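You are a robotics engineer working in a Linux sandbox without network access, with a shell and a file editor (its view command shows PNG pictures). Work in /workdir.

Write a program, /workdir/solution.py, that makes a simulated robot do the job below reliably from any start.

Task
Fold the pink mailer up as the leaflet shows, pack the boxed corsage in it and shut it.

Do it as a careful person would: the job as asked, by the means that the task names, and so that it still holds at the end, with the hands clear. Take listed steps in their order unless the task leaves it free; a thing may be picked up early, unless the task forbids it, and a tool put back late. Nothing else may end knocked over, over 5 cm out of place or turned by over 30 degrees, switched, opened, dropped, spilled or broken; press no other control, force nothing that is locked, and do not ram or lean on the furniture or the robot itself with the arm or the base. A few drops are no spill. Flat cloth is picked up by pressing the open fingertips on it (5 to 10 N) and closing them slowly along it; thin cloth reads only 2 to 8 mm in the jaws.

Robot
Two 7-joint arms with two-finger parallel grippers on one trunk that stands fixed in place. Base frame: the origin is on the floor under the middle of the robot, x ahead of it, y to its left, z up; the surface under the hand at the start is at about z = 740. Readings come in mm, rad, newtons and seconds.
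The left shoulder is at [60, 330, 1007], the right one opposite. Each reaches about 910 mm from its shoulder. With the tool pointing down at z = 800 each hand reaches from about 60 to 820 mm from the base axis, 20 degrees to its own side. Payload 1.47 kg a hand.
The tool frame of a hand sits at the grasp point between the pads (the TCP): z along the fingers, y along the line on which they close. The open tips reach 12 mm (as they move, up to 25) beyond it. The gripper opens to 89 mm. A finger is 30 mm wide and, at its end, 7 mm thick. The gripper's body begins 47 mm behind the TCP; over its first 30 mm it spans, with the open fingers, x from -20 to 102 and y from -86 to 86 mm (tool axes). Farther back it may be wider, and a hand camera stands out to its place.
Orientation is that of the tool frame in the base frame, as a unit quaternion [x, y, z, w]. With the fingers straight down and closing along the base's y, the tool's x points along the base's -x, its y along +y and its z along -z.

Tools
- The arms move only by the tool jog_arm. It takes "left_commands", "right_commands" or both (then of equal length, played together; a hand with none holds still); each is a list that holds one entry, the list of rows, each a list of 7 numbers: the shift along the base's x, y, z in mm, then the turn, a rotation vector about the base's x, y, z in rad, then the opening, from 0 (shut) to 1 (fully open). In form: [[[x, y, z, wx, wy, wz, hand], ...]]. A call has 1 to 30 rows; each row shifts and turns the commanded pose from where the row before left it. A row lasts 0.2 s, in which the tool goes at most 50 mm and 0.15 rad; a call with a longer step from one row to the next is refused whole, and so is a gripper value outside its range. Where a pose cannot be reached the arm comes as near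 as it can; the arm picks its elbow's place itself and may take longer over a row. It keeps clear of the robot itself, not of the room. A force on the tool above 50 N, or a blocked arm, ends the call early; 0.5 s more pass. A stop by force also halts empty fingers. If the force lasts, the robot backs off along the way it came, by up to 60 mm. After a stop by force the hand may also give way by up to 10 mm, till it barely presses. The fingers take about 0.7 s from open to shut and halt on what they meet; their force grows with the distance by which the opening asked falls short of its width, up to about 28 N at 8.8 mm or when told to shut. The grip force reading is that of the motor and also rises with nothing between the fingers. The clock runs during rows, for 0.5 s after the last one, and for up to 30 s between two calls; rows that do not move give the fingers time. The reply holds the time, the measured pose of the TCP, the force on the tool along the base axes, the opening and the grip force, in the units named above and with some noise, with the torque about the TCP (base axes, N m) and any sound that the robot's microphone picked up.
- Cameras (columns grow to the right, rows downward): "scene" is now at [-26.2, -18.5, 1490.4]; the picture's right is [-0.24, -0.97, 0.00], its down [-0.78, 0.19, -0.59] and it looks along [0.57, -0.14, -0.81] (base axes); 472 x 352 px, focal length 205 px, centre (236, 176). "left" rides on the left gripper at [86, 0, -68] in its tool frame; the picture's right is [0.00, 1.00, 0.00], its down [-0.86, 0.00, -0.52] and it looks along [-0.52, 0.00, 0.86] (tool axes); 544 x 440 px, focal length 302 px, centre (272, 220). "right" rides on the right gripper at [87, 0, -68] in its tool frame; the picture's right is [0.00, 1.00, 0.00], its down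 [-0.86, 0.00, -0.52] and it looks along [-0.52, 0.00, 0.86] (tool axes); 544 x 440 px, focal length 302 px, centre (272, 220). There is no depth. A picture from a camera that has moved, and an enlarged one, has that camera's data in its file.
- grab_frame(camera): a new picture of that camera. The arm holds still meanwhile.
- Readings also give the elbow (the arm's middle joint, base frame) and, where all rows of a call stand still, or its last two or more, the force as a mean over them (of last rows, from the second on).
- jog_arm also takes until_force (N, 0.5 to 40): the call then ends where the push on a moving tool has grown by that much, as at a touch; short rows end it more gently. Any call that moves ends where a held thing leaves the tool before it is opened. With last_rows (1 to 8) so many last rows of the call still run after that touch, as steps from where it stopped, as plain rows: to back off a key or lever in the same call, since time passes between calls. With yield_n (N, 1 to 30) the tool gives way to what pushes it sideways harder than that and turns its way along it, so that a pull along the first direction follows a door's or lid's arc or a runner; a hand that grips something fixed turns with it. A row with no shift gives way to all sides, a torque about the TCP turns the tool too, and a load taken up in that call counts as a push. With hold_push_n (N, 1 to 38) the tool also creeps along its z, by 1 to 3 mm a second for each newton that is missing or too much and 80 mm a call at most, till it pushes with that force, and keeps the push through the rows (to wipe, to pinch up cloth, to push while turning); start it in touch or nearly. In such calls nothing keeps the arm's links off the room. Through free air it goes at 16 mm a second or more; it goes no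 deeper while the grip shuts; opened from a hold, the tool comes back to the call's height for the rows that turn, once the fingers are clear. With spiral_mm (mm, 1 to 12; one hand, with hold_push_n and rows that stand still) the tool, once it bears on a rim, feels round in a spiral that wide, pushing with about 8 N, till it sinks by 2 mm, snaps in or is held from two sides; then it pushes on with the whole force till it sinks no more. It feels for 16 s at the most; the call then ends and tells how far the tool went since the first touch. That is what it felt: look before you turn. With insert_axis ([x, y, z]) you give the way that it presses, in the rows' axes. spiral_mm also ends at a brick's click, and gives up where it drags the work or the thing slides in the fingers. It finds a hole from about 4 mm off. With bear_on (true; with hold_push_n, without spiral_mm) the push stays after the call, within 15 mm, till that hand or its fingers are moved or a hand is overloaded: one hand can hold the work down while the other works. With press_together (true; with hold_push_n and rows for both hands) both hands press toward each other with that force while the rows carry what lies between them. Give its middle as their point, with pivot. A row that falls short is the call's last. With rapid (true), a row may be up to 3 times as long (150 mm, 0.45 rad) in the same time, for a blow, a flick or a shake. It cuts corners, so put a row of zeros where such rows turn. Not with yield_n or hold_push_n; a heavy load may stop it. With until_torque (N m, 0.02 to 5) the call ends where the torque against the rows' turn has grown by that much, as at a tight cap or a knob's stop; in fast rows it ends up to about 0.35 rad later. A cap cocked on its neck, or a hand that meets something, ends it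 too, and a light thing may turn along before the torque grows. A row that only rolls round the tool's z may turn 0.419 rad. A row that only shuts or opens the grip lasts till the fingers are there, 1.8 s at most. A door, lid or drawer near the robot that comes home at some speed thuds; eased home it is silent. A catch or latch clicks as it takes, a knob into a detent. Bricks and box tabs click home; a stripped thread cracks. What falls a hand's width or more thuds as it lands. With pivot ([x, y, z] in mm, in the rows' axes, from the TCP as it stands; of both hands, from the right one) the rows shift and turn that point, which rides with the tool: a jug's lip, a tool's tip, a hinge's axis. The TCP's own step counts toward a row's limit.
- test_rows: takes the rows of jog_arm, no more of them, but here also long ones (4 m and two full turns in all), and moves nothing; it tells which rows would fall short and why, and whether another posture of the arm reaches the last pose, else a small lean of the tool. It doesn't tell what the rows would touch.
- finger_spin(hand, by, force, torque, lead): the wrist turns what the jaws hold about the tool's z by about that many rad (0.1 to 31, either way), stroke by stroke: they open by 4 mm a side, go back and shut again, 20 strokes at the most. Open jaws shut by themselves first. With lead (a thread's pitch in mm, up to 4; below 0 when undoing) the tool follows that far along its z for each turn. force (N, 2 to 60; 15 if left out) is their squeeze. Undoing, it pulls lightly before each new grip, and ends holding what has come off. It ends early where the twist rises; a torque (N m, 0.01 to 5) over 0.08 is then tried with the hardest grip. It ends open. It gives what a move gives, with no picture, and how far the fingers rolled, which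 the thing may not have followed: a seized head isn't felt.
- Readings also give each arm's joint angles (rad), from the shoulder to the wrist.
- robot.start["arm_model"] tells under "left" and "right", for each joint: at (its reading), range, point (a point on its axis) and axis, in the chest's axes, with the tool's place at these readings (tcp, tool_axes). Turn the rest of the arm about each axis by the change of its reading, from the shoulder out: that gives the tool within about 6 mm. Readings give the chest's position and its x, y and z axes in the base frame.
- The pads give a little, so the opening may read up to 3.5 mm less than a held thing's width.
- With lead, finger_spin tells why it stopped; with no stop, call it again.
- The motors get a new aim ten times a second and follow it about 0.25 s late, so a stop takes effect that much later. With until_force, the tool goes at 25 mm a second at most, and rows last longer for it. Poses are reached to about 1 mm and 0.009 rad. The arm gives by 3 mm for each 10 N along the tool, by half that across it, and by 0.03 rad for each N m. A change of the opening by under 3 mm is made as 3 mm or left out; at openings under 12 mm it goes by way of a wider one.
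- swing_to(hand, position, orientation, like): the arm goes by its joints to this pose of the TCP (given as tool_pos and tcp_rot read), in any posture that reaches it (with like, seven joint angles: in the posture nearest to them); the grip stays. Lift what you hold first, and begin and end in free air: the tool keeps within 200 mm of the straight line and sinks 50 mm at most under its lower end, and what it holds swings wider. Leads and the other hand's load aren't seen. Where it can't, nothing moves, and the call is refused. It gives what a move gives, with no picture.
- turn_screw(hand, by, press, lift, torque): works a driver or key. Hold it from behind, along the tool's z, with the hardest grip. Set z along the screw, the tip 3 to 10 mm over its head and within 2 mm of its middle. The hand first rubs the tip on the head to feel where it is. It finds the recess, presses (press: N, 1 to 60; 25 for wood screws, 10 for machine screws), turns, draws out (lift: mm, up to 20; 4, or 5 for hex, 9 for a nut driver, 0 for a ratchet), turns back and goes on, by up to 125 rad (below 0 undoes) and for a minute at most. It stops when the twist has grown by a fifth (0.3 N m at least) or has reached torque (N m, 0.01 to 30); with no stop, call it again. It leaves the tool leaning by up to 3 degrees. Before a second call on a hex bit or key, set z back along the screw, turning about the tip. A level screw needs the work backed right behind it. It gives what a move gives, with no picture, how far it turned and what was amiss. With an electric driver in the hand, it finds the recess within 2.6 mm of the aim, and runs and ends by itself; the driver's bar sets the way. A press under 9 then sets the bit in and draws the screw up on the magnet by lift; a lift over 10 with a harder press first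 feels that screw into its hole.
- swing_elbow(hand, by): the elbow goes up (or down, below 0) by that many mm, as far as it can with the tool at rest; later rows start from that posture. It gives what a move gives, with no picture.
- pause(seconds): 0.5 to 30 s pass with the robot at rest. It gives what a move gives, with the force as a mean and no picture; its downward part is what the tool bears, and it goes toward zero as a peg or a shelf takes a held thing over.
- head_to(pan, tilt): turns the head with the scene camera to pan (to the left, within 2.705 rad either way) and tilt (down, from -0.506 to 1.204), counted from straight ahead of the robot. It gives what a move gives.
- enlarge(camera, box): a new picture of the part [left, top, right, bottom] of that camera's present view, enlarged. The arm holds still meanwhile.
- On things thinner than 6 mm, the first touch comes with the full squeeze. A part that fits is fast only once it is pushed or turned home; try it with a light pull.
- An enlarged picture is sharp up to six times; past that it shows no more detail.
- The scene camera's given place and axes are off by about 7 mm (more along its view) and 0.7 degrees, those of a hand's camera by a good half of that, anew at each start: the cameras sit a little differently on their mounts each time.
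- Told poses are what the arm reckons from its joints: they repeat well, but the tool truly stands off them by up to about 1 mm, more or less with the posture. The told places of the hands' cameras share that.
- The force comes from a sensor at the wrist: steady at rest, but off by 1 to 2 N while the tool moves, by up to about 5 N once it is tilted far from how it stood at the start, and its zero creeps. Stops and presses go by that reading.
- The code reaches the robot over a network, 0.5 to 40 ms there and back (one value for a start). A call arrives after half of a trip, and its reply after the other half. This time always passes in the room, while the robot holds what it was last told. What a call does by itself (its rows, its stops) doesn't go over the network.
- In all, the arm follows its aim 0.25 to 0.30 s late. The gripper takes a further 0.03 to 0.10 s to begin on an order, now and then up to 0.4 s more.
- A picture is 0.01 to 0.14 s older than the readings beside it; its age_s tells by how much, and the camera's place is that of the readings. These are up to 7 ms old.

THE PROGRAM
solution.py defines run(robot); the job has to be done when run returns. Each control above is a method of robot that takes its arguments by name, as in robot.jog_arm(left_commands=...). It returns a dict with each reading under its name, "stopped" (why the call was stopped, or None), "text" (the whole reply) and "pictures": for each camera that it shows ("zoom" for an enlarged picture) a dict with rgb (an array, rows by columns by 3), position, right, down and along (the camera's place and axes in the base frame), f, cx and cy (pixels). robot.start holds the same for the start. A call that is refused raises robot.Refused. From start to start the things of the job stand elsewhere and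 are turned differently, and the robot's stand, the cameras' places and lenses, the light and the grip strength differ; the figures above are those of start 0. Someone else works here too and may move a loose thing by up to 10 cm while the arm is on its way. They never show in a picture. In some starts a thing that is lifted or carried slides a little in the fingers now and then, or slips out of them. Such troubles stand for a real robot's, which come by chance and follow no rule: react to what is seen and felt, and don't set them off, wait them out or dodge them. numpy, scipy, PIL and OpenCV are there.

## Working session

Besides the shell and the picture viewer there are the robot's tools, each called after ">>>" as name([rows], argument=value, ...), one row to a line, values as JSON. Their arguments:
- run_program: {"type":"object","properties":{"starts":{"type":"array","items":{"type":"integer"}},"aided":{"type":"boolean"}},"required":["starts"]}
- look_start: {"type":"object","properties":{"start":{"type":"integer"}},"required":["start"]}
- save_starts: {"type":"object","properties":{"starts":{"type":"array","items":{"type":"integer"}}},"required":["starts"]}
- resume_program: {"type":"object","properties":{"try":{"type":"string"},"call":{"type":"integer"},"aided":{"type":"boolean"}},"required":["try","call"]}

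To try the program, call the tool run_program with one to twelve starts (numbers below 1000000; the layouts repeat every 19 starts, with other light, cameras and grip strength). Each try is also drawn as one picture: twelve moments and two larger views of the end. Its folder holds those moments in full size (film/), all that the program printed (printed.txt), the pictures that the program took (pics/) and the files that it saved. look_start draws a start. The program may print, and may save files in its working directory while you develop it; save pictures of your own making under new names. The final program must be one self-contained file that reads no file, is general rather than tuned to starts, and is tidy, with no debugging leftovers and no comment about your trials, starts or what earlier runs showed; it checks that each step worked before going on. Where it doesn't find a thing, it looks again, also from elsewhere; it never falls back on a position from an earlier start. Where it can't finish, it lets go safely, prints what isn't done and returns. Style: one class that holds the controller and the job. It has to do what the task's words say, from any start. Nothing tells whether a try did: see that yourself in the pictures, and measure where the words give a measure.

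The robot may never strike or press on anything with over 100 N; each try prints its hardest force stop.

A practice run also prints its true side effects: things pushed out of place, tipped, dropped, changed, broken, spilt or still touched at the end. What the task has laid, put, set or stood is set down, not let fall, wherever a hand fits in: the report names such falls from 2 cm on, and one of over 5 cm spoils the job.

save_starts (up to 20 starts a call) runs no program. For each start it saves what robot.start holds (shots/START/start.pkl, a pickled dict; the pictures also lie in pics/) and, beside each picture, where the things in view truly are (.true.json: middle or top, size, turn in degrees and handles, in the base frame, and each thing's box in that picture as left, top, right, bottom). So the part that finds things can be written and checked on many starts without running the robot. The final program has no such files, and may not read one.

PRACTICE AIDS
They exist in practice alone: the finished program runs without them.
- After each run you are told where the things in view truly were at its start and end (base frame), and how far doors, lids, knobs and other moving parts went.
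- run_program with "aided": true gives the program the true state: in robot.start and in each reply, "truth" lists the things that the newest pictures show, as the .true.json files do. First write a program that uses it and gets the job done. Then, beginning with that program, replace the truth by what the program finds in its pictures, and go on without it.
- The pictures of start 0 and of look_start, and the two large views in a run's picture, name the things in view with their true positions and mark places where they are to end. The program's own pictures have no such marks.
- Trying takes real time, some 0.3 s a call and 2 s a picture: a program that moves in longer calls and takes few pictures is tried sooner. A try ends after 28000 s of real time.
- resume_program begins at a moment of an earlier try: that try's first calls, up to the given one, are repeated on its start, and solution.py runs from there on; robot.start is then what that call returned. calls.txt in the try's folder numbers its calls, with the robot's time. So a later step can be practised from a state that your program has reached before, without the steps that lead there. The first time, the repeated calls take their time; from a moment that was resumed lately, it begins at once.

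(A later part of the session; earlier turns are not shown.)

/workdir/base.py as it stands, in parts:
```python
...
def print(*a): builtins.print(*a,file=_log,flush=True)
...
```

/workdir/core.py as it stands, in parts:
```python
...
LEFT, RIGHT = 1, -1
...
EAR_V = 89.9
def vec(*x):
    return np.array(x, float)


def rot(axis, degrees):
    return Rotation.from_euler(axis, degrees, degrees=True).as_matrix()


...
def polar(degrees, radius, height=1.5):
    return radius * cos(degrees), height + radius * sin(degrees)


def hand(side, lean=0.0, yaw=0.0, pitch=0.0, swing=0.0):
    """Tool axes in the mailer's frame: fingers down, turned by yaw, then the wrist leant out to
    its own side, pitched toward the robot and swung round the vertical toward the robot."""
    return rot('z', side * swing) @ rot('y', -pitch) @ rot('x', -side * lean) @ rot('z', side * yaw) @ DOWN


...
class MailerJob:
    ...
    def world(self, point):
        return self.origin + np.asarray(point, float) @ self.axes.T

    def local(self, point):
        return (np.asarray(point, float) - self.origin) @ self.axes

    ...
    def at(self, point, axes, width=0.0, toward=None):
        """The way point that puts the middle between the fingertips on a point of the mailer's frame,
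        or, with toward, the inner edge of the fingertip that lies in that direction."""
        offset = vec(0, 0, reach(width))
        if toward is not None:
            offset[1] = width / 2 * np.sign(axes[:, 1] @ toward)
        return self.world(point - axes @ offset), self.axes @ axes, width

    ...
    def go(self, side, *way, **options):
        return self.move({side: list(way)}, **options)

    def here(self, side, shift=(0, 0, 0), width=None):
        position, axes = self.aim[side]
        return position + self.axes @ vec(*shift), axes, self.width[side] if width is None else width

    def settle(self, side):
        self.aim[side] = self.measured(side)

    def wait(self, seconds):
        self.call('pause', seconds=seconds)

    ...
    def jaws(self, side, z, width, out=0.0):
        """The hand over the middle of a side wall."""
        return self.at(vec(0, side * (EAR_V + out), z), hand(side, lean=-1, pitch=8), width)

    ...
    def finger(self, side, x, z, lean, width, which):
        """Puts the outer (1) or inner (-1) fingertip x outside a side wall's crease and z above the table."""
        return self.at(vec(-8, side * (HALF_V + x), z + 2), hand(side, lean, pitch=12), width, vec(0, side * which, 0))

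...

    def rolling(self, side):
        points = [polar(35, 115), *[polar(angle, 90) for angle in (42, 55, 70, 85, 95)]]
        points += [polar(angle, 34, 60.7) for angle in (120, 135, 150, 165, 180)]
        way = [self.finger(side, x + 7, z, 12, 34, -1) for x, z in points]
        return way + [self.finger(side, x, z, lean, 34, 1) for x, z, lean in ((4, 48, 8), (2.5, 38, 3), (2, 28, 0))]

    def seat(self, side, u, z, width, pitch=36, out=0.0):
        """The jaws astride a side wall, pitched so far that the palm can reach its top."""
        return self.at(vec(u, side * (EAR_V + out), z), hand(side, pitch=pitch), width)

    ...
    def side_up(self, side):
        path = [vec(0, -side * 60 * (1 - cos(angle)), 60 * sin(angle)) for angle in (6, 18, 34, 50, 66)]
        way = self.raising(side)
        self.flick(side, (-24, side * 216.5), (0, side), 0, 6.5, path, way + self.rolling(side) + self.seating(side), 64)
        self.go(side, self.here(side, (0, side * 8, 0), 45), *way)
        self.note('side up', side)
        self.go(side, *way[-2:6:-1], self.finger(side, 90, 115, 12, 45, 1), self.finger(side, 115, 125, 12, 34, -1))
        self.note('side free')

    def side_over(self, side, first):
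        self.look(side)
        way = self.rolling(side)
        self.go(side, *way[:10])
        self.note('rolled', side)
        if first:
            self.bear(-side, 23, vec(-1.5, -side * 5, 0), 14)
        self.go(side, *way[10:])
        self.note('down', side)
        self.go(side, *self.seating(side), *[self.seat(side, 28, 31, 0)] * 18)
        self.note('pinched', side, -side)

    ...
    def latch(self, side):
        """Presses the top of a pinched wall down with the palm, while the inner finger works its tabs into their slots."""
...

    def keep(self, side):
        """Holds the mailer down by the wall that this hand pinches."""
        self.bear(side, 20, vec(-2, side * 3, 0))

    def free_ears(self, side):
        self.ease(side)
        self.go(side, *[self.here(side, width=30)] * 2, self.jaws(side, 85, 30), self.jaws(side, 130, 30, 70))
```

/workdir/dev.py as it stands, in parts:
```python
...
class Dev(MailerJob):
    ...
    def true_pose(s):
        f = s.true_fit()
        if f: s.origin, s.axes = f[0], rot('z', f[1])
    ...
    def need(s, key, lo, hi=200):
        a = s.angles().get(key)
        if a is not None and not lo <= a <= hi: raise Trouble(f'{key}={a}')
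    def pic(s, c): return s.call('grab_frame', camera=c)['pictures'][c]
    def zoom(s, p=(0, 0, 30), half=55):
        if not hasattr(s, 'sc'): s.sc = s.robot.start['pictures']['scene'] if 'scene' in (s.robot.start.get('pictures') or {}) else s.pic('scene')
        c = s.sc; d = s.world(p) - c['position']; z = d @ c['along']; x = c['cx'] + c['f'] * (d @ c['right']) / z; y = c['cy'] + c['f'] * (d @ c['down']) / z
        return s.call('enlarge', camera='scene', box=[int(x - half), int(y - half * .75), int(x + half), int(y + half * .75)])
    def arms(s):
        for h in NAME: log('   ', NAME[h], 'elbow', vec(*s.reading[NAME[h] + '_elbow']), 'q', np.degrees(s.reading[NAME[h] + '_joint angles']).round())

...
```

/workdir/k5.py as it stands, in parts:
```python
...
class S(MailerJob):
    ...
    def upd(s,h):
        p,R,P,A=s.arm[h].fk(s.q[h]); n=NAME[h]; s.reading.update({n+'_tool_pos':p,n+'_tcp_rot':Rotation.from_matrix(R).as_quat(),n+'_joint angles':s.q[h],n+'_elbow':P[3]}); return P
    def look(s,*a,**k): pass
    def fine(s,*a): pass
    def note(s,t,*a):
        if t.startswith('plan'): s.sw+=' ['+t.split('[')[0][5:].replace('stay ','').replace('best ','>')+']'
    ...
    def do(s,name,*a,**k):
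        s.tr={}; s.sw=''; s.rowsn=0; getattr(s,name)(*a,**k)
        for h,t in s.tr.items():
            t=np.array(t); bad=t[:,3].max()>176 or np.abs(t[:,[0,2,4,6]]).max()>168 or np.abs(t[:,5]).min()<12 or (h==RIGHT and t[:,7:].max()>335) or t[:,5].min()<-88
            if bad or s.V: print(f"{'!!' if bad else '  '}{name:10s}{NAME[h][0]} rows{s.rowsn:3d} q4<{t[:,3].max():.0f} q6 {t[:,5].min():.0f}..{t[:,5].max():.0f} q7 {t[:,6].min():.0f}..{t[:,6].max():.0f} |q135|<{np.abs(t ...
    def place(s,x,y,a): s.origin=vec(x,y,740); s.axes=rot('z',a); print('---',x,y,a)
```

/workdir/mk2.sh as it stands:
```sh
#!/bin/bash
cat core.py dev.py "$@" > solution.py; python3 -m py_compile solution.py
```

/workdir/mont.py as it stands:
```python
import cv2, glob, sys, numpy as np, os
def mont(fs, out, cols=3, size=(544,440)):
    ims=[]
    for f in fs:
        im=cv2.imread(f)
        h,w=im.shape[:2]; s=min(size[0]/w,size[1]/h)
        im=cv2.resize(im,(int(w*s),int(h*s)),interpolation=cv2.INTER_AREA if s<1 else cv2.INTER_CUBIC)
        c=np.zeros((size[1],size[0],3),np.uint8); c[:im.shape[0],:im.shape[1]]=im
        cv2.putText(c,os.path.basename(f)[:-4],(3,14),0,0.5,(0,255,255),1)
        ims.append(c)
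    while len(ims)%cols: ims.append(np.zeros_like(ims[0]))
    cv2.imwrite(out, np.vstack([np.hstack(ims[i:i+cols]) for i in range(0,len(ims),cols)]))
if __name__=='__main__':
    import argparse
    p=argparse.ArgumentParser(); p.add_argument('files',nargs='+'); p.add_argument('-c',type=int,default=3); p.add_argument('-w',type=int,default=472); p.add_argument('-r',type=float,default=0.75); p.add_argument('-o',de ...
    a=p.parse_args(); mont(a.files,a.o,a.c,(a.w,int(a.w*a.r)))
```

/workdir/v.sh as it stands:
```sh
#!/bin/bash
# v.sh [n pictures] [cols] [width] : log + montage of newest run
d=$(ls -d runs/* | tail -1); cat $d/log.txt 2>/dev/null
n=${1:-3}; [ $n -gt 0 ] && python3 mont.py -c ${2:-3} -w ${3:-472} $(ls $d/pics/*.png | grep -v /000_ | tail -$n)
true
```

```bash
cd /workdir && python3 - <<'E'
s=open('core.py').read()
a=s.index("    def keep(self, side):")
new='''    def clasp(self, side, z, width):
        """The jaws astride the middle of a finished side wall."""
        return self.at(vec(-5, side * EAR_V, z), hand(side, pitch=12), width)

    def regrip(self, side):
        self.go(side, *[self.here(side, width=30)] * 2, self.clasp(side, 33, 30), *[self.clasp(side, 33, 0)] * 5)

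    def carry(self, side, x, y, angle):
        """Slides the mailer to another place by the wall that this hand pinches."""
        position, axes, width = self.here(side)
        position, axes = self.local(position), self.axes.T @ axes
        start, goal = vec(*self.origin[:2], np.degrees(np.arctan2(self.axes[1, 0], self.axes[0, 0]))), vec(x, y, angle)
        way = []
        for part in (0.1, 0.3, 0.5, 0.7, 0.9, 1, 1):
            *place, turn = start + (goal - start) * part
            self.origin, self.axes = vec(*place, self.origin[2]), rot('z', turn)
            way.append((self.world(position), self.axes @ axes, width))
        self.go(side, *way)

'''
s=s[:a]+new+s[a:]
open('core.py','w').write(s)
E
cat > k6.py <<'E'
from k5 import *
S.V=True
for x,y,a in [(450,200,0),(450,200,-12),(450,170,-12),(420,190,-12),(470,200,-25)]:
    j=S(); j.place(349,97,-3)
    j.q[LEFT]=np.radians([72,-10,-51,162,-123,20,-44]); j.upd(LEFT); j.settle(LEFT); j.go(LEFT,j.seat(LEFT,28,31,0))
    j.q[RIGHT]=np.radians([-72,-24,128,138,28,26,-144]); j.upd(RIGHT); j.settle(RIGHT)
    j.do('regrip',LEFT); j.go(RIGHT,j.jaws(RIGHT,130,30,70)); print(x,y,a); j.do('carry',LEFT,x,y,a); j.do('side_up',RIGHT); j.do('side_over',RIGHT,False); j.do('latch',RIGHT)
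E
python3 k6.py
```

```text
--- 349 97 -3
  regrip    l rows 10 q4<166 q6 15..22 q7 -118..-45 |q135|<122 elbow 363..395 wrist<267 
450 200 0
  carry     l rows  7 q4<165 q6 15..21 q7 -153..-120 |q135|<81 elbow 362..394 wrist<324 
  side_up   r rows 51 q4<138 q6 12..50 q7 -148..-108 |q135|<42 elbow 231..297 wrist<120 
  side_over r rows 40 q4<138 q6 17..41 q7 -141..-69 |q135|<70 elbow 177..299 wrist<123 
  latch     r rows 46 q4<112 q6 33..44 q7 -79..-69 |q135|<70 elbow 166..184 wrist<-37 
--- 349 97 -3
  regrip    l rows 10 q4<166 q6 15..22 q7 -118..-45 |q135|<122 elbow 363..395 wrist<267 
450 200 -12
!!carry     l rows  7 q4<165 q6 14..21 q7 -172..-122 |q135|<104 elbow 365..393 wrist<326 
  side_up   r rows 51 q4<144 q6 14..48 q7 -130..-87 |q135|<44 elbow 226..297 wrist<110 
  side_over r rows 40 q4<144 q6 17..48 q7 -120..-60 |q135|<67 elbow 177..294 wrist<114 
  latch     r rows 46 q4<110 q6 47..58 q7 -70..-60 |q135|<67 elbow 166..185 wrist<-66 
--- 349 97 -3
  regrip    l rows 10 q4<166 q6 15..22 q7 -118..-45 |q135|<122 elbow 363..395 wrist<267 
450 170 -12
!!carry     l rows  7 q4<164 q6 13..20 q7 -172..-122 |q135|<120 elbow 335..391 wrist<298 
!!side_up   r rows 50 q4<148 q6 11..47 q7 -136..-91 |q135|<43 elbow 242..302 wrist<136 
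  side_over r rows 40 q4<149 q6 14..46 q7 -130..-59 |q135|<69 elbow 194..297 wrist<136 
  latch     r rows 46 q4<116 q6 44..55 q7 -69..-59 |q135|<70 elbow 182..201 wrist<-37 
--- 349 97 -3
  regrip    l rows 10 q4<166 q6 15..22 q7 -118..-45 |q135|<122 elbow 363..395 wrist<267 
420 190 -12
  carry     l rows  7 q4<165 q6 16..21 q7 -159..-121 |q135|<80 elbow 390..395 wrist<331 
  side_up   r rows 50 q4<149 q6 12..47 q7 -130..-83 |q135|<47 elbow 235..305 wrist<118 
  side_over r rows 40 q4<150 q6 14..50 q7 -125..-56 |q135|<70 elbow 189..296 wrist<121 
  latch     r rows 46 q4<115 q6 49..60 q7 -66..-56 |q135|<70 elbow 176..196 wrist<-58 
--- 349 97 -3
  regrip    l rows 10 q4<166 q6 15..22 q7 -118..-45 |q135|<122 elbow 363..395 wrist<267 
470 200 -25
!!carry     l rows  7 q4<164 q6 14..20 q7 -186..-124 |q135|<125 elbow 356..391 wrist<332 
  side_up   r rows 51 q4<144 q6 20..48 q7 -124..-65 |q135|<50 elbow 217..297 wrist<90 
  side_over r rows 40 q4<144 q6 22..61 q7 -92..-54 |q135|<63 elbow 167..291 wrist<90 
  latch     r rows 46 q4<102 q6 60..71 q7 -64..-54 |q135|<63 elbow 155..175 wrist<-101 
```

```bash
cd /workdir && cat > t3.py <<'E'
START=105
def main(j):
    j.strain[RIGHT]=vec(-0.3,-1,-2); j.width[RIGHT]=0; j.width[LEFT]=0
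    j.pic('left'); j.true_pose(); j.wait(0.5); j.note('start',LEFT,RIGHT)
    j.regrip(LEFT); j.note('regrip',LEFT)
    j.free_ears(RIGHT); j.note('freed',LEFT,RIGHT)
    j.carry(LEFT,450,200,0); j.note('carried',LEFT); j.arms()
    j.keep(LEFT); j.zoom()
    j.side_up(RIGHT); j.note('up',LEFT,RIGHT); j.zoom(); j.need('row',30); j.arms()
    j.side_over(RIGHT,False); j.zoom(); j.need('rwt',45)
    j.latch(RIGHT) or j.latch(RIGHT); j.zoom(); j.arms()
E
./mk2.sh t3.py
```

```text
(no output)
```

>>> resume_program(try="runs/066_start3", call=105, aided=true)

```text
start 3: the program ran to its end; ended at 319 s after 46 calls; force stops 0; side effects: mailer right inner is still touched; mailer left side is still touched; mailer left inner is still touched; mailer right roll is still touched; picture: runs/067_start3/film.png
truly, at the start (base frame, mm): pink mailer middle [344.0, 89.0, 741.0], turned -97.0 degrees; boxed corsage middle [502.0, -124.0, 757.0], turned 157.0 degrees; pink mailer inside top [348.0, 88.0, 743.0], turned -97.0 degrees; pink mailer right back ear middle [413.0, -36.0, 741.0], turned to 0.0 degrees (shut 90.0, open 0.0); pink mailer right lid wing middle [501.0, -35.0, 741.0], turned to 0.0 degrees (shut 90.0, open 0.0); pink mailer right inner wall middle [320.0, -98.0, 741.0], turned to 0.0 degrees (shut 90.0, open 0.0); pink mailer right wall top middle [324.0, -66.0, 741.0], turned to 0.0 degrees (shut 90.0, open 0.0); pink mailer right outer wall middle [328.0, -33.0, 741.0], turned to -0.0 degrees (shut 90.0, open 0.0); pink mailer left inner wall middle [367.0, 275.0, 741.0], turned to 0.0 degrees (shut 90.0, open 0.0); pink mailer left wall top middle [363.0, 243.0, 741.0], turned to 0.0 degrees (shut 90.0, open 0.0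); pink mailer left outer wall middle [359.0, 211.0, 741.0], turned to -0.0 degrees (shut 90.0, open 0.0); pink mailer left back ear middle [442.0, 192.0, 741.0], turned to 0.0 degrees (shut 90.0, open 0.0); pink mailer left front ear middle [274.0, 213.0, 741.0], turned to -0.0 degrees (shut 90.0, open 0.0); pink mailer lid middle [513.0, 67.0, 741.0], turned to -0.0 degrees (shut 90.0, open 0.0); pink mailer back wall middle [429.0, 78.0, 741.0], turned to -0.0 degrees (shut 90.0, open 0.0); pink mailer left lid wing middle [527.0, 170.0, 741.0], turned to 0.0 degrees (shut 90.0, open 0.0)
truly, at the end (base frame, mm): pink mailer middle [442.0, 202.0, 741.0], turned -89.0 degrees; boxed corsage middle [502.0, -124.0, 757.0], turned 157.0 degrees; pink mailer inside top [446.0, 202.0, 743.0], turned -89.0 degrees; pink mailer left inner wall middle [441.0, 289.0, 772.0], turned to 95.0 degrees (shut 90.0, open 0.0); pink mailer left outer wall middle [441.0, 295.0, 771.0], turned to 89.7 degrees (shut 90.0, open 0.0); pink mailer left wall top middle [441.0, 292.0, 801.0], turned to 85.5 degrees (shut 90.0, open 0.0); pink mailer right wall top middle [443.0, 111.0, 801.0], turned to 89.4 degrees (shut 90.0, open 0.0); pink mailer right inner wall middle [443.0, 123.0, 773.0], turned to 74.3 degrees (shut 90.0, open 0.0); pink mailer left front ear middle [409.0, 292.0, 769.0], turned to 89.5 degrees (shut 90.0, open 0.0); pink mailer right outer wall middle [443.0, 108.0, 771.0], turned to 88.9 degrees (shut 90.0, open 0.0); pink mailer left back ear middle [472.0, 292.0, 770.0], turned to 89.5 degrees (shut 90.0, open 0.0); pink mailer right front ear middle [412.0, 111.0, 769.0], turned to 89.5 degrees (shut 90.0, open 0.0); pink mailer back wall middle [498.0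, 203.0, 771.0], turned to 90.2 degrees (shut 90.0, open 0.0); pink mailer left lid wing middle [492.0, 306.0, 856.0], turned to -1.3 degrees (shut 90.0, open 0.0); pink mailer lid middle [493.0, 202.0, 855.0], turned to 4.9 degrees (shut 90.0, open 0.0); pink mailer front wall middle [386.0, 201.0, 771.0], turned to 90.6 degrees (shut 90.0, open 0.0)
truly, parts that move: pink mailer right back ear turns from 90 (shut) to 0 (open) degrees: 0 at the start, 0 to 90.3 on the way, 89.5 at the end; pink mailer right lid wing turns from 90 (shut) to 0 (open) degrees: 0 at the start, -1.3 to 1.2 on the way, -1.2 at the end; pink mailer right inner wall turns from 90 (shut) to 0 (open) degrees: 0 at the start, 0 to 84.5 on the way, 74.3 at the end; pink mailer right wall top turns from 90 (shut) to 0 (open) degrees: 0 at the start, 0 to 89.4 on the way, 89.4 at the end; pink mailer right outer wall turns from 90 (shut) to 0 (open) degrees: -0 at the start, -0.1 to 88.9 on the way, 88.9 at the end; pink mailer left inner wall turns from 90 (shut) to 0 (open) degrees: 0 at the start, 0 to 126.1 on the way, 95 at the end; pink mailer left wall top turns from 90 (shut) to 0 (open) degrees: 0 at the start, 0 to 93 on the way, 85.5 at the end; pink mailer left outer wall turns from 90 (shut) to 0 (open) degrees: -0 at the start, -0 to 90.6 on the way, 89.7 at the end
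```

```bash
cd /workdir && ./v.sh 6
```

```text
[107 222s] start l[31.2 89.7 30.4] F[-0.1 -1.9  1.1] w9 r[  0.7 -91.1   5.2] F[0.1 0.8 6.3] w3 bw=91 fw=91 lbe=90 lfe=90 liw=92 llw=-2 low=90 lwt=88 rbe=89 rfe=89 | d[0. 0.] 0.0 
[108 226s] regrip l[-4.5 89.6 32.1] F[ 0.7 -3.   0.6] w9 bw=91 fw=91 lbe=90 lfe=90 liw=94 llw=-2 low=90 lwt=87 rbe=89 rfe=89 | d[0. 0.] 0.0 
[110 229s] freed l[-4.6 90.2 32.2] F[ 0.6 -0.1  0.6] w9 r[   0.2 -159.8  131.6] F[ 0.  -0.8  0.3] w30 bw=91 fw=91 lbe=90 lfe=90 lid=5 liw=94 llw=-2 low=90 lwt=86 rbe=86 rfe=88 | d[-0.5  1. ] -0.1 
[111 232s] carried l[-5.4 89.9 32.1] F[ 0.6 -0.3  0.6] w9 bw=91 fw=91 lbe=90 lfe=90 lid=5 liw=95 llw=-2 low=90 lwt=86 rbe=86 rfe=88 | d[-1.3  1. ] -0.1 
    left elbow [ 108.9  382.8 1296.1] q [  86.  -10.  -86.  155.  -38.   17. -146.]
    right elbow [ -24.8 -272.  1285.9] q [ -10.  -24.   56.  145.   19.   46. -146.]
[112 234s] pressed l[-4.1 91.9 31.1] F[-4.   0.7 12.9] w9 bw=91 fw=91 lbe=90 lfe=90 lid=5 liw=94 low=90 lwt=86 rbe=86 rfe=88 | d[-0.3  3. ] -0.1 
[115 235s] plan right stay 1.49 best 0.44 [  -6.   14.   50.  119.  -11.   50. -130.] bw=91 fw=91 lbe=90 lfe=90 lid=5 liw=94 low=90 lwt=86 rbe=86 rfe=88 | d[-4.3  4. ] -0.1 
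[121 248s] flicked 0.9 r[ -23.7 -144.5   60.1] F[-0.3 -3.6  4.9] w65 fw=91 lbe=90 lfe=90 liw=94 low=90 lwt=87 rbe=86 rfe=87 riw=59 rwt=11 | d[0.1 2.9] 0.2 
[122 251s] released bw=91 fw=91 lbe=90 lfe=90 lid=5 liw=94 low=90 lwt=87 rfe=87 riw=28 rwt=2 | d[-4.7  1. ] 0.3 
[123 257s] side up r[ -7.2 -44.4  89.3] F[ 0.5 -0.9  1.2] w45 lbe=90 lfe=90 lid=5 liw=94 low=90 lwt=87 rbe=88 rfe=88 riw=84 row=62 rwt=13 | d[-4.3  0.8] 0.5 
[124 260s] side free bw=90 fw=91 lbe=90 lfe=90 lid=5 liw=93 low=90 lwt=87 riw=43 row=30 rwt=3 | d[-2.9  0. ] 0.1 
[124 260s] up l[-3.1 89.3 18.2] F[-3.7  1.4 23.3] w9 r[  -8.2 -225.8  123.8] F[ 0.4 -0.  -0.1] w34 bw=90 fw=91 lbe=90 lfe=90 lid=5 liw=93 low=90 lwt=87 riw=43 row=30 rwt=3 | d[-2.9  0. ] 0.1 
    left elbow [ 122.1  359.  1296.8] q [ 108.   -6. -108.  156.  -33.   11. -149.]
    right elbow [  94.9 -295.1 1300.9] q [ -16.   -1.   55.  138.    7.   26. -148.]
[127 263s] rolled r[ -6.7 -83.8  72.9] F[ 0.4 -1.6  7.7] w35 fw=91 lbe=90 lfe=90 liw=93 low=90 lwt=87 rbe=89 rfe=89 riw=77 row=81 rwt=13 | d[-2.   1.8] 0.7 
[128 265s] down r[ -7.  -76.7  34.9] F[1.1 1.1 5.9] w37 fw=91 lbe=90 lfe=90 liw=93 low=90 lwt=87 rbe=90 rfe=89 riw=59 row=88 rwt=86 | d[-2.8  0.7] -0.5 
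OFF 129 right [-3.5  7.7  6.1] 0.016 [-1.5  7.8  6.7] 
[129 270s] pinched r[ 24.7 -81.9  37. ] F[-1.5  7.8  6.7] w34 l[-0.5 87.9 17. ] F[ 1.2 -3.1 11.3] w9 bw=90 lbe=90 lfe=90 liw=93 low=90 lwt=87 rbe=89 rfe=90 riw=79 row=89 rwt=86 | d[-0.5 -1.1] 0.4 
STOP 131 stopped in row 6 (right hand): the held thing left the tool; the commanded pose is now the measured one
[132 273] palm [ 23.3 -81.8  38. ] F [0.9 5.3 4.8] T [0.16, 0.03, 0.01] w 33.6 g 15.2 88.9 86.3 165.2 other [ 1.6 -1.7 12.9] 
[133 274] push 18 [ 23.3 -82.4  38.1] F [1.  6.2 6.6] T [0.19, 0.04, 0.01] w 33.6 g 14.6 88.9 86.3 165.2 other [ 2.  -2.9  9.5] 
[134 276] push 28 [ 22.4 -83.9  36.8] F [0.1 7.1 8.4] T [0.23, 0.04, 0.02] w 33.6 g 15.3 88.9 86.2 165.2 other [ 3.1 -3.1  9.4] 
[135 277] push 33 [ 22.3 -84.3  36.4] F [-0.7  7.8 10.5] T [0.19, 0.03, -0.02] w 33.6 g 15.6 88.9 86.2 165.2 other [ 3.5 -2.4  9.8] 
[136 278] push 35 [ 22.4 -84.6  36.3] F [ 1.6 10.2 10.3] T [0.12, 0.24, 0.02] w 33.6 g 15.8 88.9 86.2 165.3 other [ 2.2 -3.6  8.6] 
STOP 137 stopped in row 1 (right hand): the held thing left the tool; the commanded pose is now the measured one
[137 280] push 36 [ 20.9 -81.1  35.5] F [ 1.2  2.4 -0.2] T [0.08, 0.0, 0.01] w 33.6 g 14.0 88.9 86.0 165.3 other [ 1.1 -3.7 13.2] 
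OFF 138 right [-2.4  2.9  4.5] 0.012 [-3.8  1.5  8.1] 
[138 282s] pinched r[ 25.6 -78.7  35.2] F[-3.8  1.5  8.1] w34 l[-1.5 87.3 16.1] F[ 2.5 -3.9  8.8] w9 bw=90 lbe=90 lfe=90 liw=93 low=90 lwt=87 rbe=90 rfe=90 riw=79 row=89 rwt=86 | d[-1.3 -2.1] 0.4 
STOP 139 stopped in row 5 (right hand): the held thing left the tool; the commanded pose is now the measured one
[140 285] palm [ 24.1 -78.9  36. ] F [0.5 5.3 4.2] T [0.13, 0.03, 0.01] w 33.6 g 14.0 88.9 86.4 165.1 other [ 3.  -5.5  9. ] 
[141 291] push 18 [ 24.2 -78.2  35. ] F [-0.5  5.7  4.8] T [0.15, 0.06, 0.01] w 33.6 g 13.0 88.9 86.3 165.2 other [ 1.6 -4.9  4.4] 
[142 292] push 28 [ 24.4 -78.   34.6] F [0.1 7.6 7.9] T [0.16, 0.05, 0.01] w 33.6 g 12.8 88.9 86.2 165.2 other [ 3.3 -6.7  6.3] 
[143 293] push 33 [ 24.8 -76.8  33.5] F [-0.3  8.1  8.3] T [0.17, 0.1, 0.01] w 33.9 g 12.8 88.9 86.2 165.3 other [ 0.6 -5.5  4.7] 
[144 299] push 35 [ 25.6 -75.8  31.9] F [-0.8  8.5  8.5] T [0.17, 0.09, 0.0] w 33.9 g 11.8 88.9 85.7 165.4 other [ 3.3 -6.7  0.7] 
[145 301] push 36 [ 25.2 -75.9  31.5] F [-3.1  5.4 10.9] T [-0.12, 0.21, -0.1] w 33.9 g 12.4 88.9 86.9 164.8 other [ 1.7 -4.9  4.2] 
[146 307] push 38 [ 25.4 -75.8  31.4] F [-3.9  3.2 12.9] T [-0.07, 0.27, -0.01] w 33.9 g 12.5 88.9 87.1 164.8 other [ 2.1 -4.6  3.5] 
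[147 309] push 40 [ 25.1 -75.   31.3] F [-3.2  4.5 14.8] T [-0.12, 0.26, -0.06] w 33.6 g 12.6 88.9 87.2 164.8 other [ 2.  -3.9  4. ] 
[148 315] push 41 [ 25.4 -75.   31.2] F [-4.1  3.5 16.7] T [-0.09, 0.28, -0.03] w 33.6 g 12.6 88.9 87.3 164.8 other [ 2.4 -4.   3.4] 
[149 317] push 42 [ 25.7 -74.4  31. ] F [-2.3  3.7 17.4] T [-0.06, 0.36, 0.04] w 33.6 g 12.0 88.9 87.3 164.7 other [ 2.  -3.5  3.7] 
[150 319s] pinched r[ 28.  -76.9  34.3] F[-2.4  1.8  5.9] w34 l[-2.7 87.9 15. ] F[ 2.9 -4.7  3. ] w9 bw=90 lbe=90 lfe=90 liw=95 low=90 lwt=86 rbe=90 rfe=90 riw=74 row=89 rwt=89 | d[-2.5 -1.1] 0.4 
    left elbow [ 122.9  358.  1295.9] q [ 111.   -6. -111.  157.  -33.   10. -149.]
    right elbow [ 202.  -186.9 1225.8] q [ 41.  33.  15. 109. -72.  38. -68.]
```

View /workdir/pics/z.png

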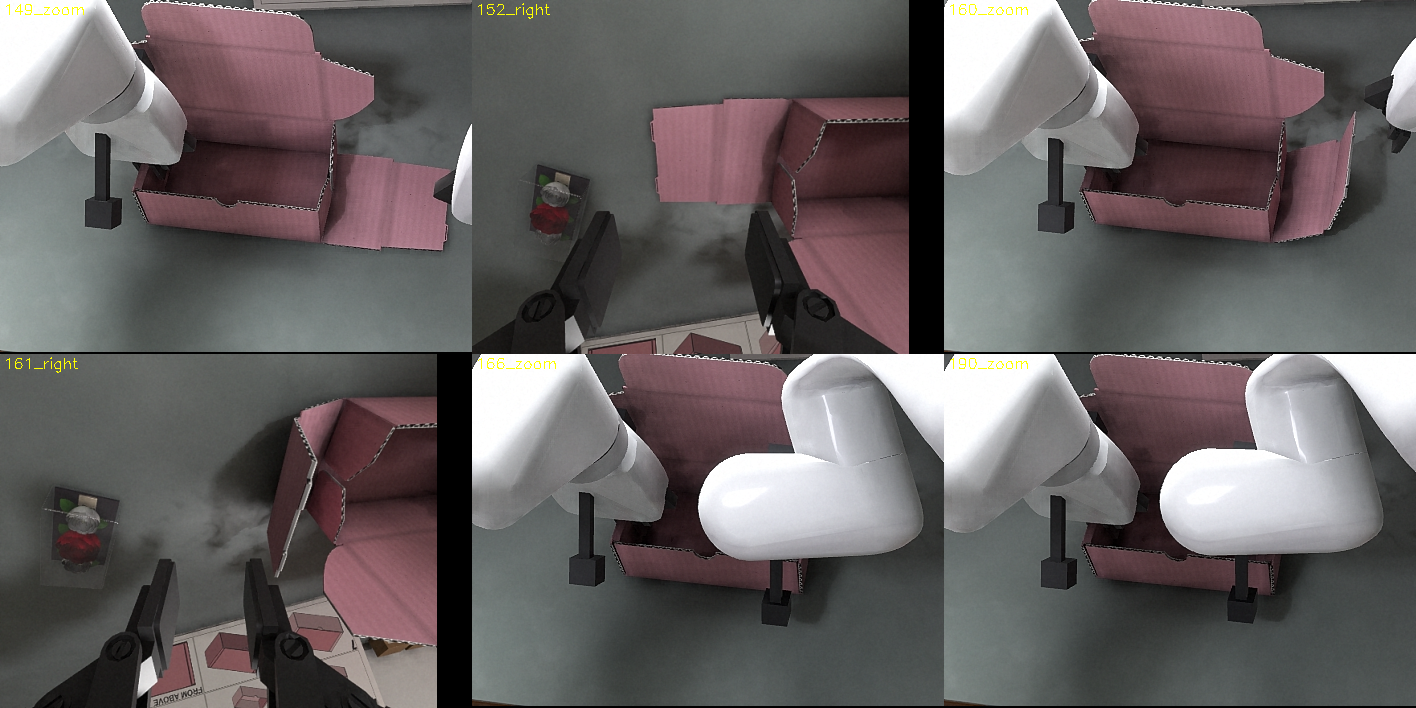

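```bash
cd /workdir && grep -h -E "side up|side free|rolled|down|pinched" runs/049_start3/log.txt runs/04[0-8]_start3/log.txt | cut -c1-230 | head -14; python3 - <<'E'
s=open('core.py').read()
s=s.replace("self.clasp(side, 33, 30), *[self.clasp(side, 33, 0)] * 5)","self.clasp(side, 33, 22), self.clasp(side, 9, 22), *[self.clasp(side, 9, 0)] * 5)")
open('core.py','w').write(s)
E
cat > t3.py <<'E'
START=105
def main(j):
    j.strain[RIGHT]=vec(-0.3,-1,-2); j.width[RIGHT]=0; j.width[LEFT]=0
    j.pic('left'); j.true_pose(); j.wait(0.5); j.note('start',LEFT,RIGHT)
    j.regrip(LEFT); j.note('regrip',LEFT)
    j.free_ears(RIGHT); j.note('freed',LEFT,RIGHT)
    j.carry(LEFT,450,200,0); j.note('carried',LEFT)
    j.keep(LEFT)
    j.side_up(RIGHT); j.note('up',LEFT,RIGHT); j.need('row',25)
    s=RIGHT; j.look(s); way=j.rolling(s)
    for i in (slice(0,6),slice(6,8),slice(8,10),slice(10,11),slice(11,12),slice(12,14)):
        j.go(s,*way[i]); j.fine(str(i.stop),s); j.pic('right')
E
./mk2.sh t3.py
```

```text
[84 187s] side up l[-8.9 39.9 90. ] F[0.5 0.6 1.4] w45 fw=74 lbe=92 lfe=93 lid=7 liw=76 low=73 lwt=13 rbe=91 rfe=93 | d[-0.1 -2.4] 0.2 
[85 190s] side free bw=73 fw=74 lid=7 liw=36 low=33 rbe=91 rfe=93 | d[-0.  -2.3] 0.3 
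[89 195s] rolled l[-6.4 84.1 68.9] F[ 1.4 -0.3  2.9] w34 fw=74 lbe=92 lfe=93 liw=78 low=88 lwt=12 rbe=91 rfe=91 | d[ 0.2 -0.3] -0.1 
[91 199s] down l[-7.6 77.6 31.1] F[-1.  -1.6  2.3] w34 fw=92 lbe=92 lfe=93 liw=131 llw=-2 low=90 lwt=12 rbe=90 rfe=90 | d[0.2 0.5] -0.1 
[92 204s] pinched l[28.3 89.2 30.9] F[-2.1 -2.1  1. ] w11 r[  1.  -88.8   4.9] F[-1.3 -0.3 24.1] w3 bw=91 lbe=90 lfe=90 liw=126 llw=-2 low=91 lwt=50 rbe=90 rfe=90 | d[1.5 1. ] -0.4 
[102 186s] down l[-9.4 74.6 57.7] F[-0.2 -0.4  1.6] w43 fw=92 lbe=90 lfe=90 liw=55 llw=-3 low=89 lwt=45 rbe=92 rfe=91 | d[ 3.  -6.7] -1.2 
[103 187s] down l[-9.  76.1 48.6] F[-0.7 -2.8  2.6] w36 fw=92 lbe=90 lfe=90 liw=74 llw=-2 low=89 lwt=53 rbe=92 rfe=91 | d[ 3.  -6.7] -1.2 
[104 188s] down l[-8.  80.5 34.7] F[-0.7 -1.9  2. ] w28 fw=92 lbe=90 lfe=90 liw=100 llw=-2 low=90 lwt=57 rbe=92 rfe=92 | d[ 3.  -6.7] -1.2 
[106 190s] down l[-8.5 84.  30.7] F[ 1.  -2.3  2. ] w20 bw=91 fw=92 lbe=90 lfe=90 liw=113 llw=-2 low=90 lwt=57 rbe=92 rfe=92 | d[ 3.  -6.7] -1.2 
[107 190s] down l[-8.6 85.8 28.2] F[ 0.  -5.2  3.5] w15 bw=91 fw=92 lbe=90 lfe=90 liw=121 llw=-2 low=90 lwt=58 rbe=92 rfe=92 | d[ 2.8 -6.3] -1.0 
[93 179s] pinched l[ 9.9 88.4 27.4] F[-6.6 -1.8  1.8] w12 bw=91 fw=91 lfe=90 lid=4 liw=123 llw=-2 low=90 lwt=56 rbe=90 rfe=89 | d[10.9 -2.1] -4.6 TILT1 
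[93 180s] pinched l[-6.6 90.3 29.1] F[ 0.3 -0.3  0.6] w11 bw=89 fw=88 lfe=90 lid=5 liw=126 low=91 lwt=50 rbe=78 rfe=80 | d[-0.5  1.6] -0.2 
[94 179s] pinched l[29.3 90.4 30. ] F[-0.3 -0.1  1.3] w9 bw=86 fw=86 lfe=90 lid=5 liw=123 low=90 lwt=56 rbe=78 rfe=80 | d[-0.  1.] 0.0 
[93 177s] pinched l[28.6 89.2 30.7] F[-0.3 -3.   2.1] w9 r[ -1.5 -91.3  13.9] F[ 0.4  2.4 -0.2] w3 bw=91 fw=91 lfe=90 lid=4 liw=123 llw=-2 low=90 lwt=57 rbe=89 rfe=89 | d[-1.2 -0.7] -0.2 TILT1 
```

>>> resume_program(try="runs/066_start3", call=105, aided=true)

```text
start 3: the program ran to its end; ended at 259 s after 30 calls; force stops 0; side effects: mailer right side is still touched; mailer right inner is still touched; mailer left side is still touched; mailer left inner is still touched; picture: runs/068_start3/film.png
truly, at the start (base frame, mm): pink mailer middle [344.0, 89.0, 741.0], turned -97.0 degrees; boxed corsage middle [502.0, -124.0, 757.0], turned 157.0 degrees; pink mailer inside top [348.0, 88.0, 743.0], turned -97.0 degrees; pink mailer right back ear middle [413.0, -36.0, 741.0], turned to 0.0 degrees (shut 90.0, open 0.0); pink mailer right lid wing middle [501.0, -35.0, 741.0], turned to 0.0 degrees (shut 90.0, open 0.0); pink mailer right inner wall middle [320.0, -98.0, 741.0], turned to 0.0 degrees (shut 90.0, open 0.0); pink mailer right wall top middle [324.0, -66.0, 741.0], turned to 0.0 degrees (shut 90.0, open 0.0); pink mailer right outer wall middle [328.0, -33.0, 741.0], turned to -0.0 degrees (shut 90.0, open 0.0); pink mailer left inner wall middle [367.0, 275.0, 741.0], turned to 0.0 degrees (shut 90.0, open 0.0); pink mailer left wall top middle [363.0, 243.0, 741.0], turned to 0.0 degrees (shut 90.0, open 0.0); pink mailer left outer wall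 middle [359.0, 211.0, 741.0], turned to -0.0 degrees (shut 90.0, open 0.0); pink mailer left back ear middle [442.0, 192.0, 741.0], turned to 0.0 degrees (shut 90.0, open 0.0); pink mailer left front ear middle [274.0, 213.0, 741.0], turned to -0.0 degrees (shut 90.0, open 0.0); pink mailer lid middle [513.0, 67.0, 741.0], turned to -0.0 degrees (shut 90.0, open 0.0); pink mailer back wall middle [429.0, 78.0, 741.0], turned to -0.0 degrees (shut 90.0, open 0.0); pink mailer left lid wing middle [527.0, 170.0, 741.0], turned to 0.0 degrees (shut 90.0, open 0.0)
truly, at the end (base frame, mm): pink mailer middle [449.0, 202.0, 741.0], turned -90.0 degrees; boxed corsage middle [502.0, -124.0, 757.0], turned 157.0 degrees; pink mailer inside top [453.0, 202.0, 743.0], turned -90.0 degrees; pink mailer left outer wall middle [449.0, 295.0, 771.0], turned to 89.9 degrees (shut 90.0, open 0.0); pink mailer left inner wall middle [449.0, 288.0, 772.0], turned to 94.1 degrees (shut 90.0, open 0.0); pink mailer right inner wall middle [449.0, 128.0, 784.0], turned to 132.7 degrees (shut 90.0, open 0.0); pink mailer right wall top middle [449.0, 109.0, 804.0], turned to 9.3 degrees (shut 90.0, open 0.0); pink mailer left front ear middle [418.0, 292.0, 769.0], turned to 89.5 degrees (shut 90.0, open 0.0); pink mailer right outer wall middle [449.0, 108.0, 771.0], turned to 90.4 degrees (shut 90.0, open 0.0); pink mailer left wall top middle [449.0, 291.0, 801.0], turned to 86.4 degrees (shut 90.0, open 0.0); pink mailer right front ear middle [418.0, 112.0, 769.0], turned to 90.0 degrees (shut 90.0, open 0.0); pink mailer left back ear middle [480.0, 292.0, 770.0], turned to 89.5 degrees (shut 90.0, open 0.0); pink mailer front wall middle [393.0, 201.0, 771.0], turned to 91.0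 degrees (shut 90.0, open 0.0); pink mailer right lid wing middle [501.0, 98.0, 856.0], turned to -1.5 degrees (shut 90.0, open 0.0); pink mailer back wall middle [505.0, 202.0, 771.0], turned to 90.3 degrees (shut 90.0, open 0.0); pink mailer left lid wing middle [501.0, 305.0, 856.0], turned to -1.4 degrees (shut 90.0, open 0.0)
truly, parts that move: pink mailer right back ear turns from 90 (shut) to 0 (open) degrees: 0 at the start, 0 to 88.9 on the way, 88.3 at the end; pink mailer right lid wing turns from 90 (shut) to 0 (open) degrees: 0 at the start, -1.5 to 1.2 on the way, -1.5 at the end; pink mailer right inner wall turns from 90 (shut) to 0 (open) degrees: 0 at the start, 0 to 132.7 on the way, 132.7 at the end; pink mailer right wall top turns from 90 (shut) to 0 (open) degrees: 0 at the start, 0 to 12.1 on the way, 9.3 at the end; pink mailer right outer wall turns from 90 (shut) to 0 (open) degrees: -0 at the start, -0.6 to 90.4 on the way, 90.4 at the end; pink mailer left inner wall turns from 90 (shut) to 0 (open) degrees: 0 at the start, 0 to 94.4 on the way, 94.1 at the end; pink mailer left wall top turns from 90 (shut) to 0 (open) degrees: 0 at the start, 0 to 88.1 on the way, 86.4 at the end; pink mailer left outer wall turns from 90 (shut) to 0 (open) degrees: -0 at the start, -0 to 90.4 on the way, 89.9 at the end
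```

```bash
cd /workdir && ./v.sh 6
```

```text
[107 222s] start l[31.2 89.7 30.4] F[ 0.1 -1.9  1.1] w9 r[  0.7 -91.1   5.2] F[-0.6  0.7  6.6] w3 bw=91 fw=91 lbe=90 lfe=90 liw=92 llw=-2 low=90 lwt=88 rbe=89 rfe=89 | d[0. 0.] 0.0 
[108 226s] regrip l[-4.6 89.1  8.7] F[ 0.8 -2.9  0.7] w9 bw=91 fw=91 lbe=90 lfe=90 liw=94 llw=-2 low=90 lwt=86 rbe=89 rfe=89 | d[0.2 0. ] 0.2 
[110 230s] freed l[-4.8 90.   8.8] F[ 0.4 -0.2  0.4] w9 r[   0.8 -159.1  131.7] F[0.4 0.4 0.3] w30 bw=91 fw=91 lbe=90 lfe=90 lid=5 liw=94 llw=-2 low=90 lwt=86 rbe=86 rfe=87 | d[-0.5  0.7] 0.5 
[111 232s] carried l[-4.3 90.7  8.6] F[-0.4 -0.2  2.4] w9 bw=91 fw=91 lbe=90 lfe=90 lid=5 liw=94 llw=-2 low=90 lwt=86 rbe=86 rfe=87 | d[-0.3  1.5] 0.5 
[112 234s] pressed l[-3.8 90.8  8.6] F[-2.9 -4.3 20.1] w9 bw=91 fw=91 lbe=90 lfe=90 lid=5 liw=94 low=90 lwt=86 rbe=86 rfe=87 | d[0.4 1.5] 0.4 
[113 236s] plan right stay 1.48 best 0.44 [  -6.   14.   50.  119.  -11.   50. -130.] bw=91 fw=91 lbe=90 lfe=90 lid=5 liw=94 low=90 lwt=86 rbe=86 rfe=87 | d[0.4 1.5] 0.4 
[119 244s] flicked 0.8 r[ -23.  -142.9   60.3] F[-0.1 -4.   6.7] w65 fw=91 lbe=90 lfe=90 liw=94 low=90 lwt=86 rbe=86 rfe=87 riw=64 rwt=8 | d[0.2 1.9] -0.0 
[120 246s] released bw=91 fw=91 lbe=90 lfe=90 liw=94 low=90 lwt=86 rfe=87 riw=29 | d[0.2 1.9] 0.0 
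[121 249s] side up r[ -9.7 -41.3  89.4] F[ 0.5 -0.8  1.3] w45 fw=91 lbe=90 lfe=90 lid=5 liw=94 low=90 lwt=86 rbe=88 rfe=88 riw=80 row=70 rwt=12 | d[-0.3  1.5] 0.3 
[122 252s] side free bw=90 fw=91 lbe=90 lfe=90 lid=5 liw=94 low=90 lwt=86 riw=38 row=32 | d[-0.2  1.4] 0.2 
[122 252s] up l[-3.9 90.7  8.4] F[-1.1  2.6 18.2] w9 r[  -7.2 -224.6  122.9] F[ 0.3 -0.4  0.1] w34 bw=90 fw=91 lbe=90 lfe=90 lid=5 liw=94 low=90 lwt=86 riw=38 row=32 | d[-0.2  1.4] 0.2 
[124 254] 6 [  -7.6 -108.6   89.8] F [ 0.6 -1.2  0.6] T [0.05, 0.06, 0.03] w 33.9 g 0.0 70.1 6.7 67.6 other [-2.   1.5 20.9] 
[126 255] 8 [ -7.3 -92.1  83.8] F [ 0.8 -0.8  0.9] T [0.07, 0.04, 0.02] w 33.9 g 0.0 80.6 7.8 73.2 other [-2.4  0.9 18.5] 
[128 256] 10 [ -7.1 -83.4  69. ] F [ 0.5 -0.6  2.9] T [0.07, 0.06, 0.02] w 34.3 g 0.8 85.5 11.1 92.9 other [-1.6  1.2 19.7] 
[130 257] 11 [ -7.2 -82.1  59.6] F [ 1.2 -0.5  1.7] T [0.08, 0.04, 0.01] w 33.9 g 0.0 87.7 11.2 107.1 other [-1.3  1.3 20.1] 
[132 258] 12 [ -9.  -79.9  52.5] F [ 1.9 -0.7  1.8] T [0.09, 0.19, 0.04] w 33.9 g 0.4 90.3 10.4 118.0 other [-1.   0.4 18.5] 
[134 259] 14 [ -7.3 -78.9  30.7] F [ 0.5 -1.6  2.8] T [-0.02, 0.04, -0.03] w 34.3 g 1.7 90.4 9.3 142.0 other [-1.8  1.3 18.3] 
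```

View /workdir/pics/z.png

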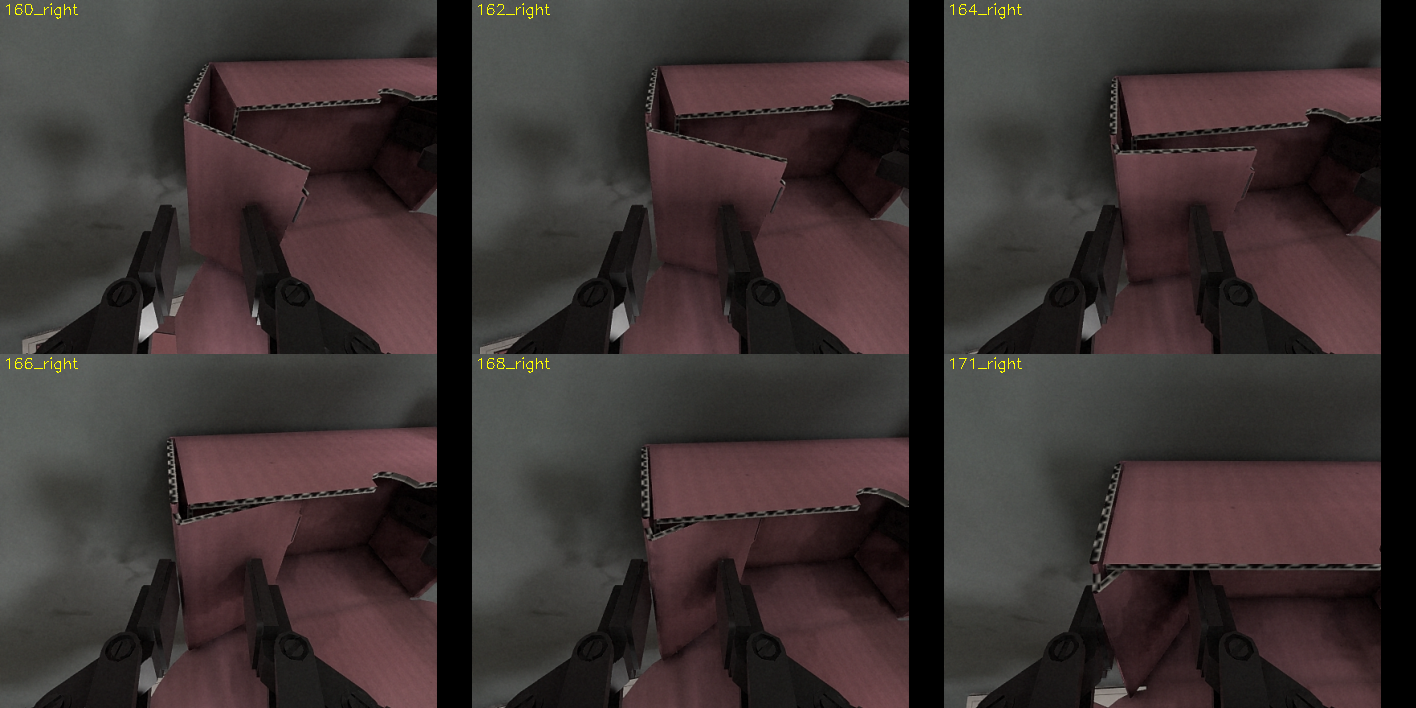

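```bash
cd /workdir && python3 - <<'E'
s=open('core.py').read()
a=s.index("    def rolling(self, side):"); b=s.index("    def seat(self, side")
s=s[:a]+'''    def rolling(self, side):
        """The shut fingers tip the inner wall over; then they open and go down astride the outer wall."""
        points = [(*polar(35, 115), 0), *[(*polar(angle, 90), 0) for angle in (42, 55, 70, 85, 95)]]
        points += [(*polar(angle, 34, 60.7), width) for angle, width in
                   ((120, 0), (135, 0), (135, 17), (135, 34), (135, 34), (150, 34), (165, 34), (180, 34))]
        way = [self.finger(side, x + 7, z, 12, width, -1) for x, z, width in points]
        return way + [self.finger(side, x, z, lean, 34, 1) for x, z, lean in ((4, 48, 8), (2.5, 38, 3), (2, 28, 0))]

'''+s[b:]
s=s.replace("self.finger(side, 115, 125, 12, 34, -1))","self.finger(side, 115, 125, 12, 0, -1))")
s=s.replace("self.go(side, *way[:10])","self.go(side, *way[:-4])").replace("self.go(side, *way[10:])","self.go(side, *way[-4:])")
open('core.py','w').write(s)
E
cat > t3.py <<'E'
START=105
def main(j):
    j.strain[RIGHT]=vec(-0.3,-1,-2); j.width[RIGHT]=0; j.width[LEFT]=0
    j.pic('left'); j.true_pose(); j.wait(0.5); j.note('start',LEFT,RIGHT)
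    j.regrip(LEFT); j.note('regrip',LEFT)
    j.free_ears(RIGHT); j.note('freed',LEFT,RIGHT)
    j.carry(LEFT,450,200,0); j.note('carried',LEFT)
    j.keep(LEFT)
    j.side_up(RIGHT); j.note('up',LEFT,RIGHT); j.need('row',25)
    j.side_over(RIGHT,False); j.need('rwt',45,70)
    j.latch(RIGHT) or j.latch(RIGHT); j.arms()
    j.go(RIGHT,*[j.here(RIGHT,width=30)]*2,j.seat(RIGHT,0,80,30),j.at(vec(-20,-200,160),hand(RIGHT,10),30)); j.note('away',LEFT); j.zoom(); j.pic('right')
E
./mk2.sh t3.py
```

```text
(no output)
```

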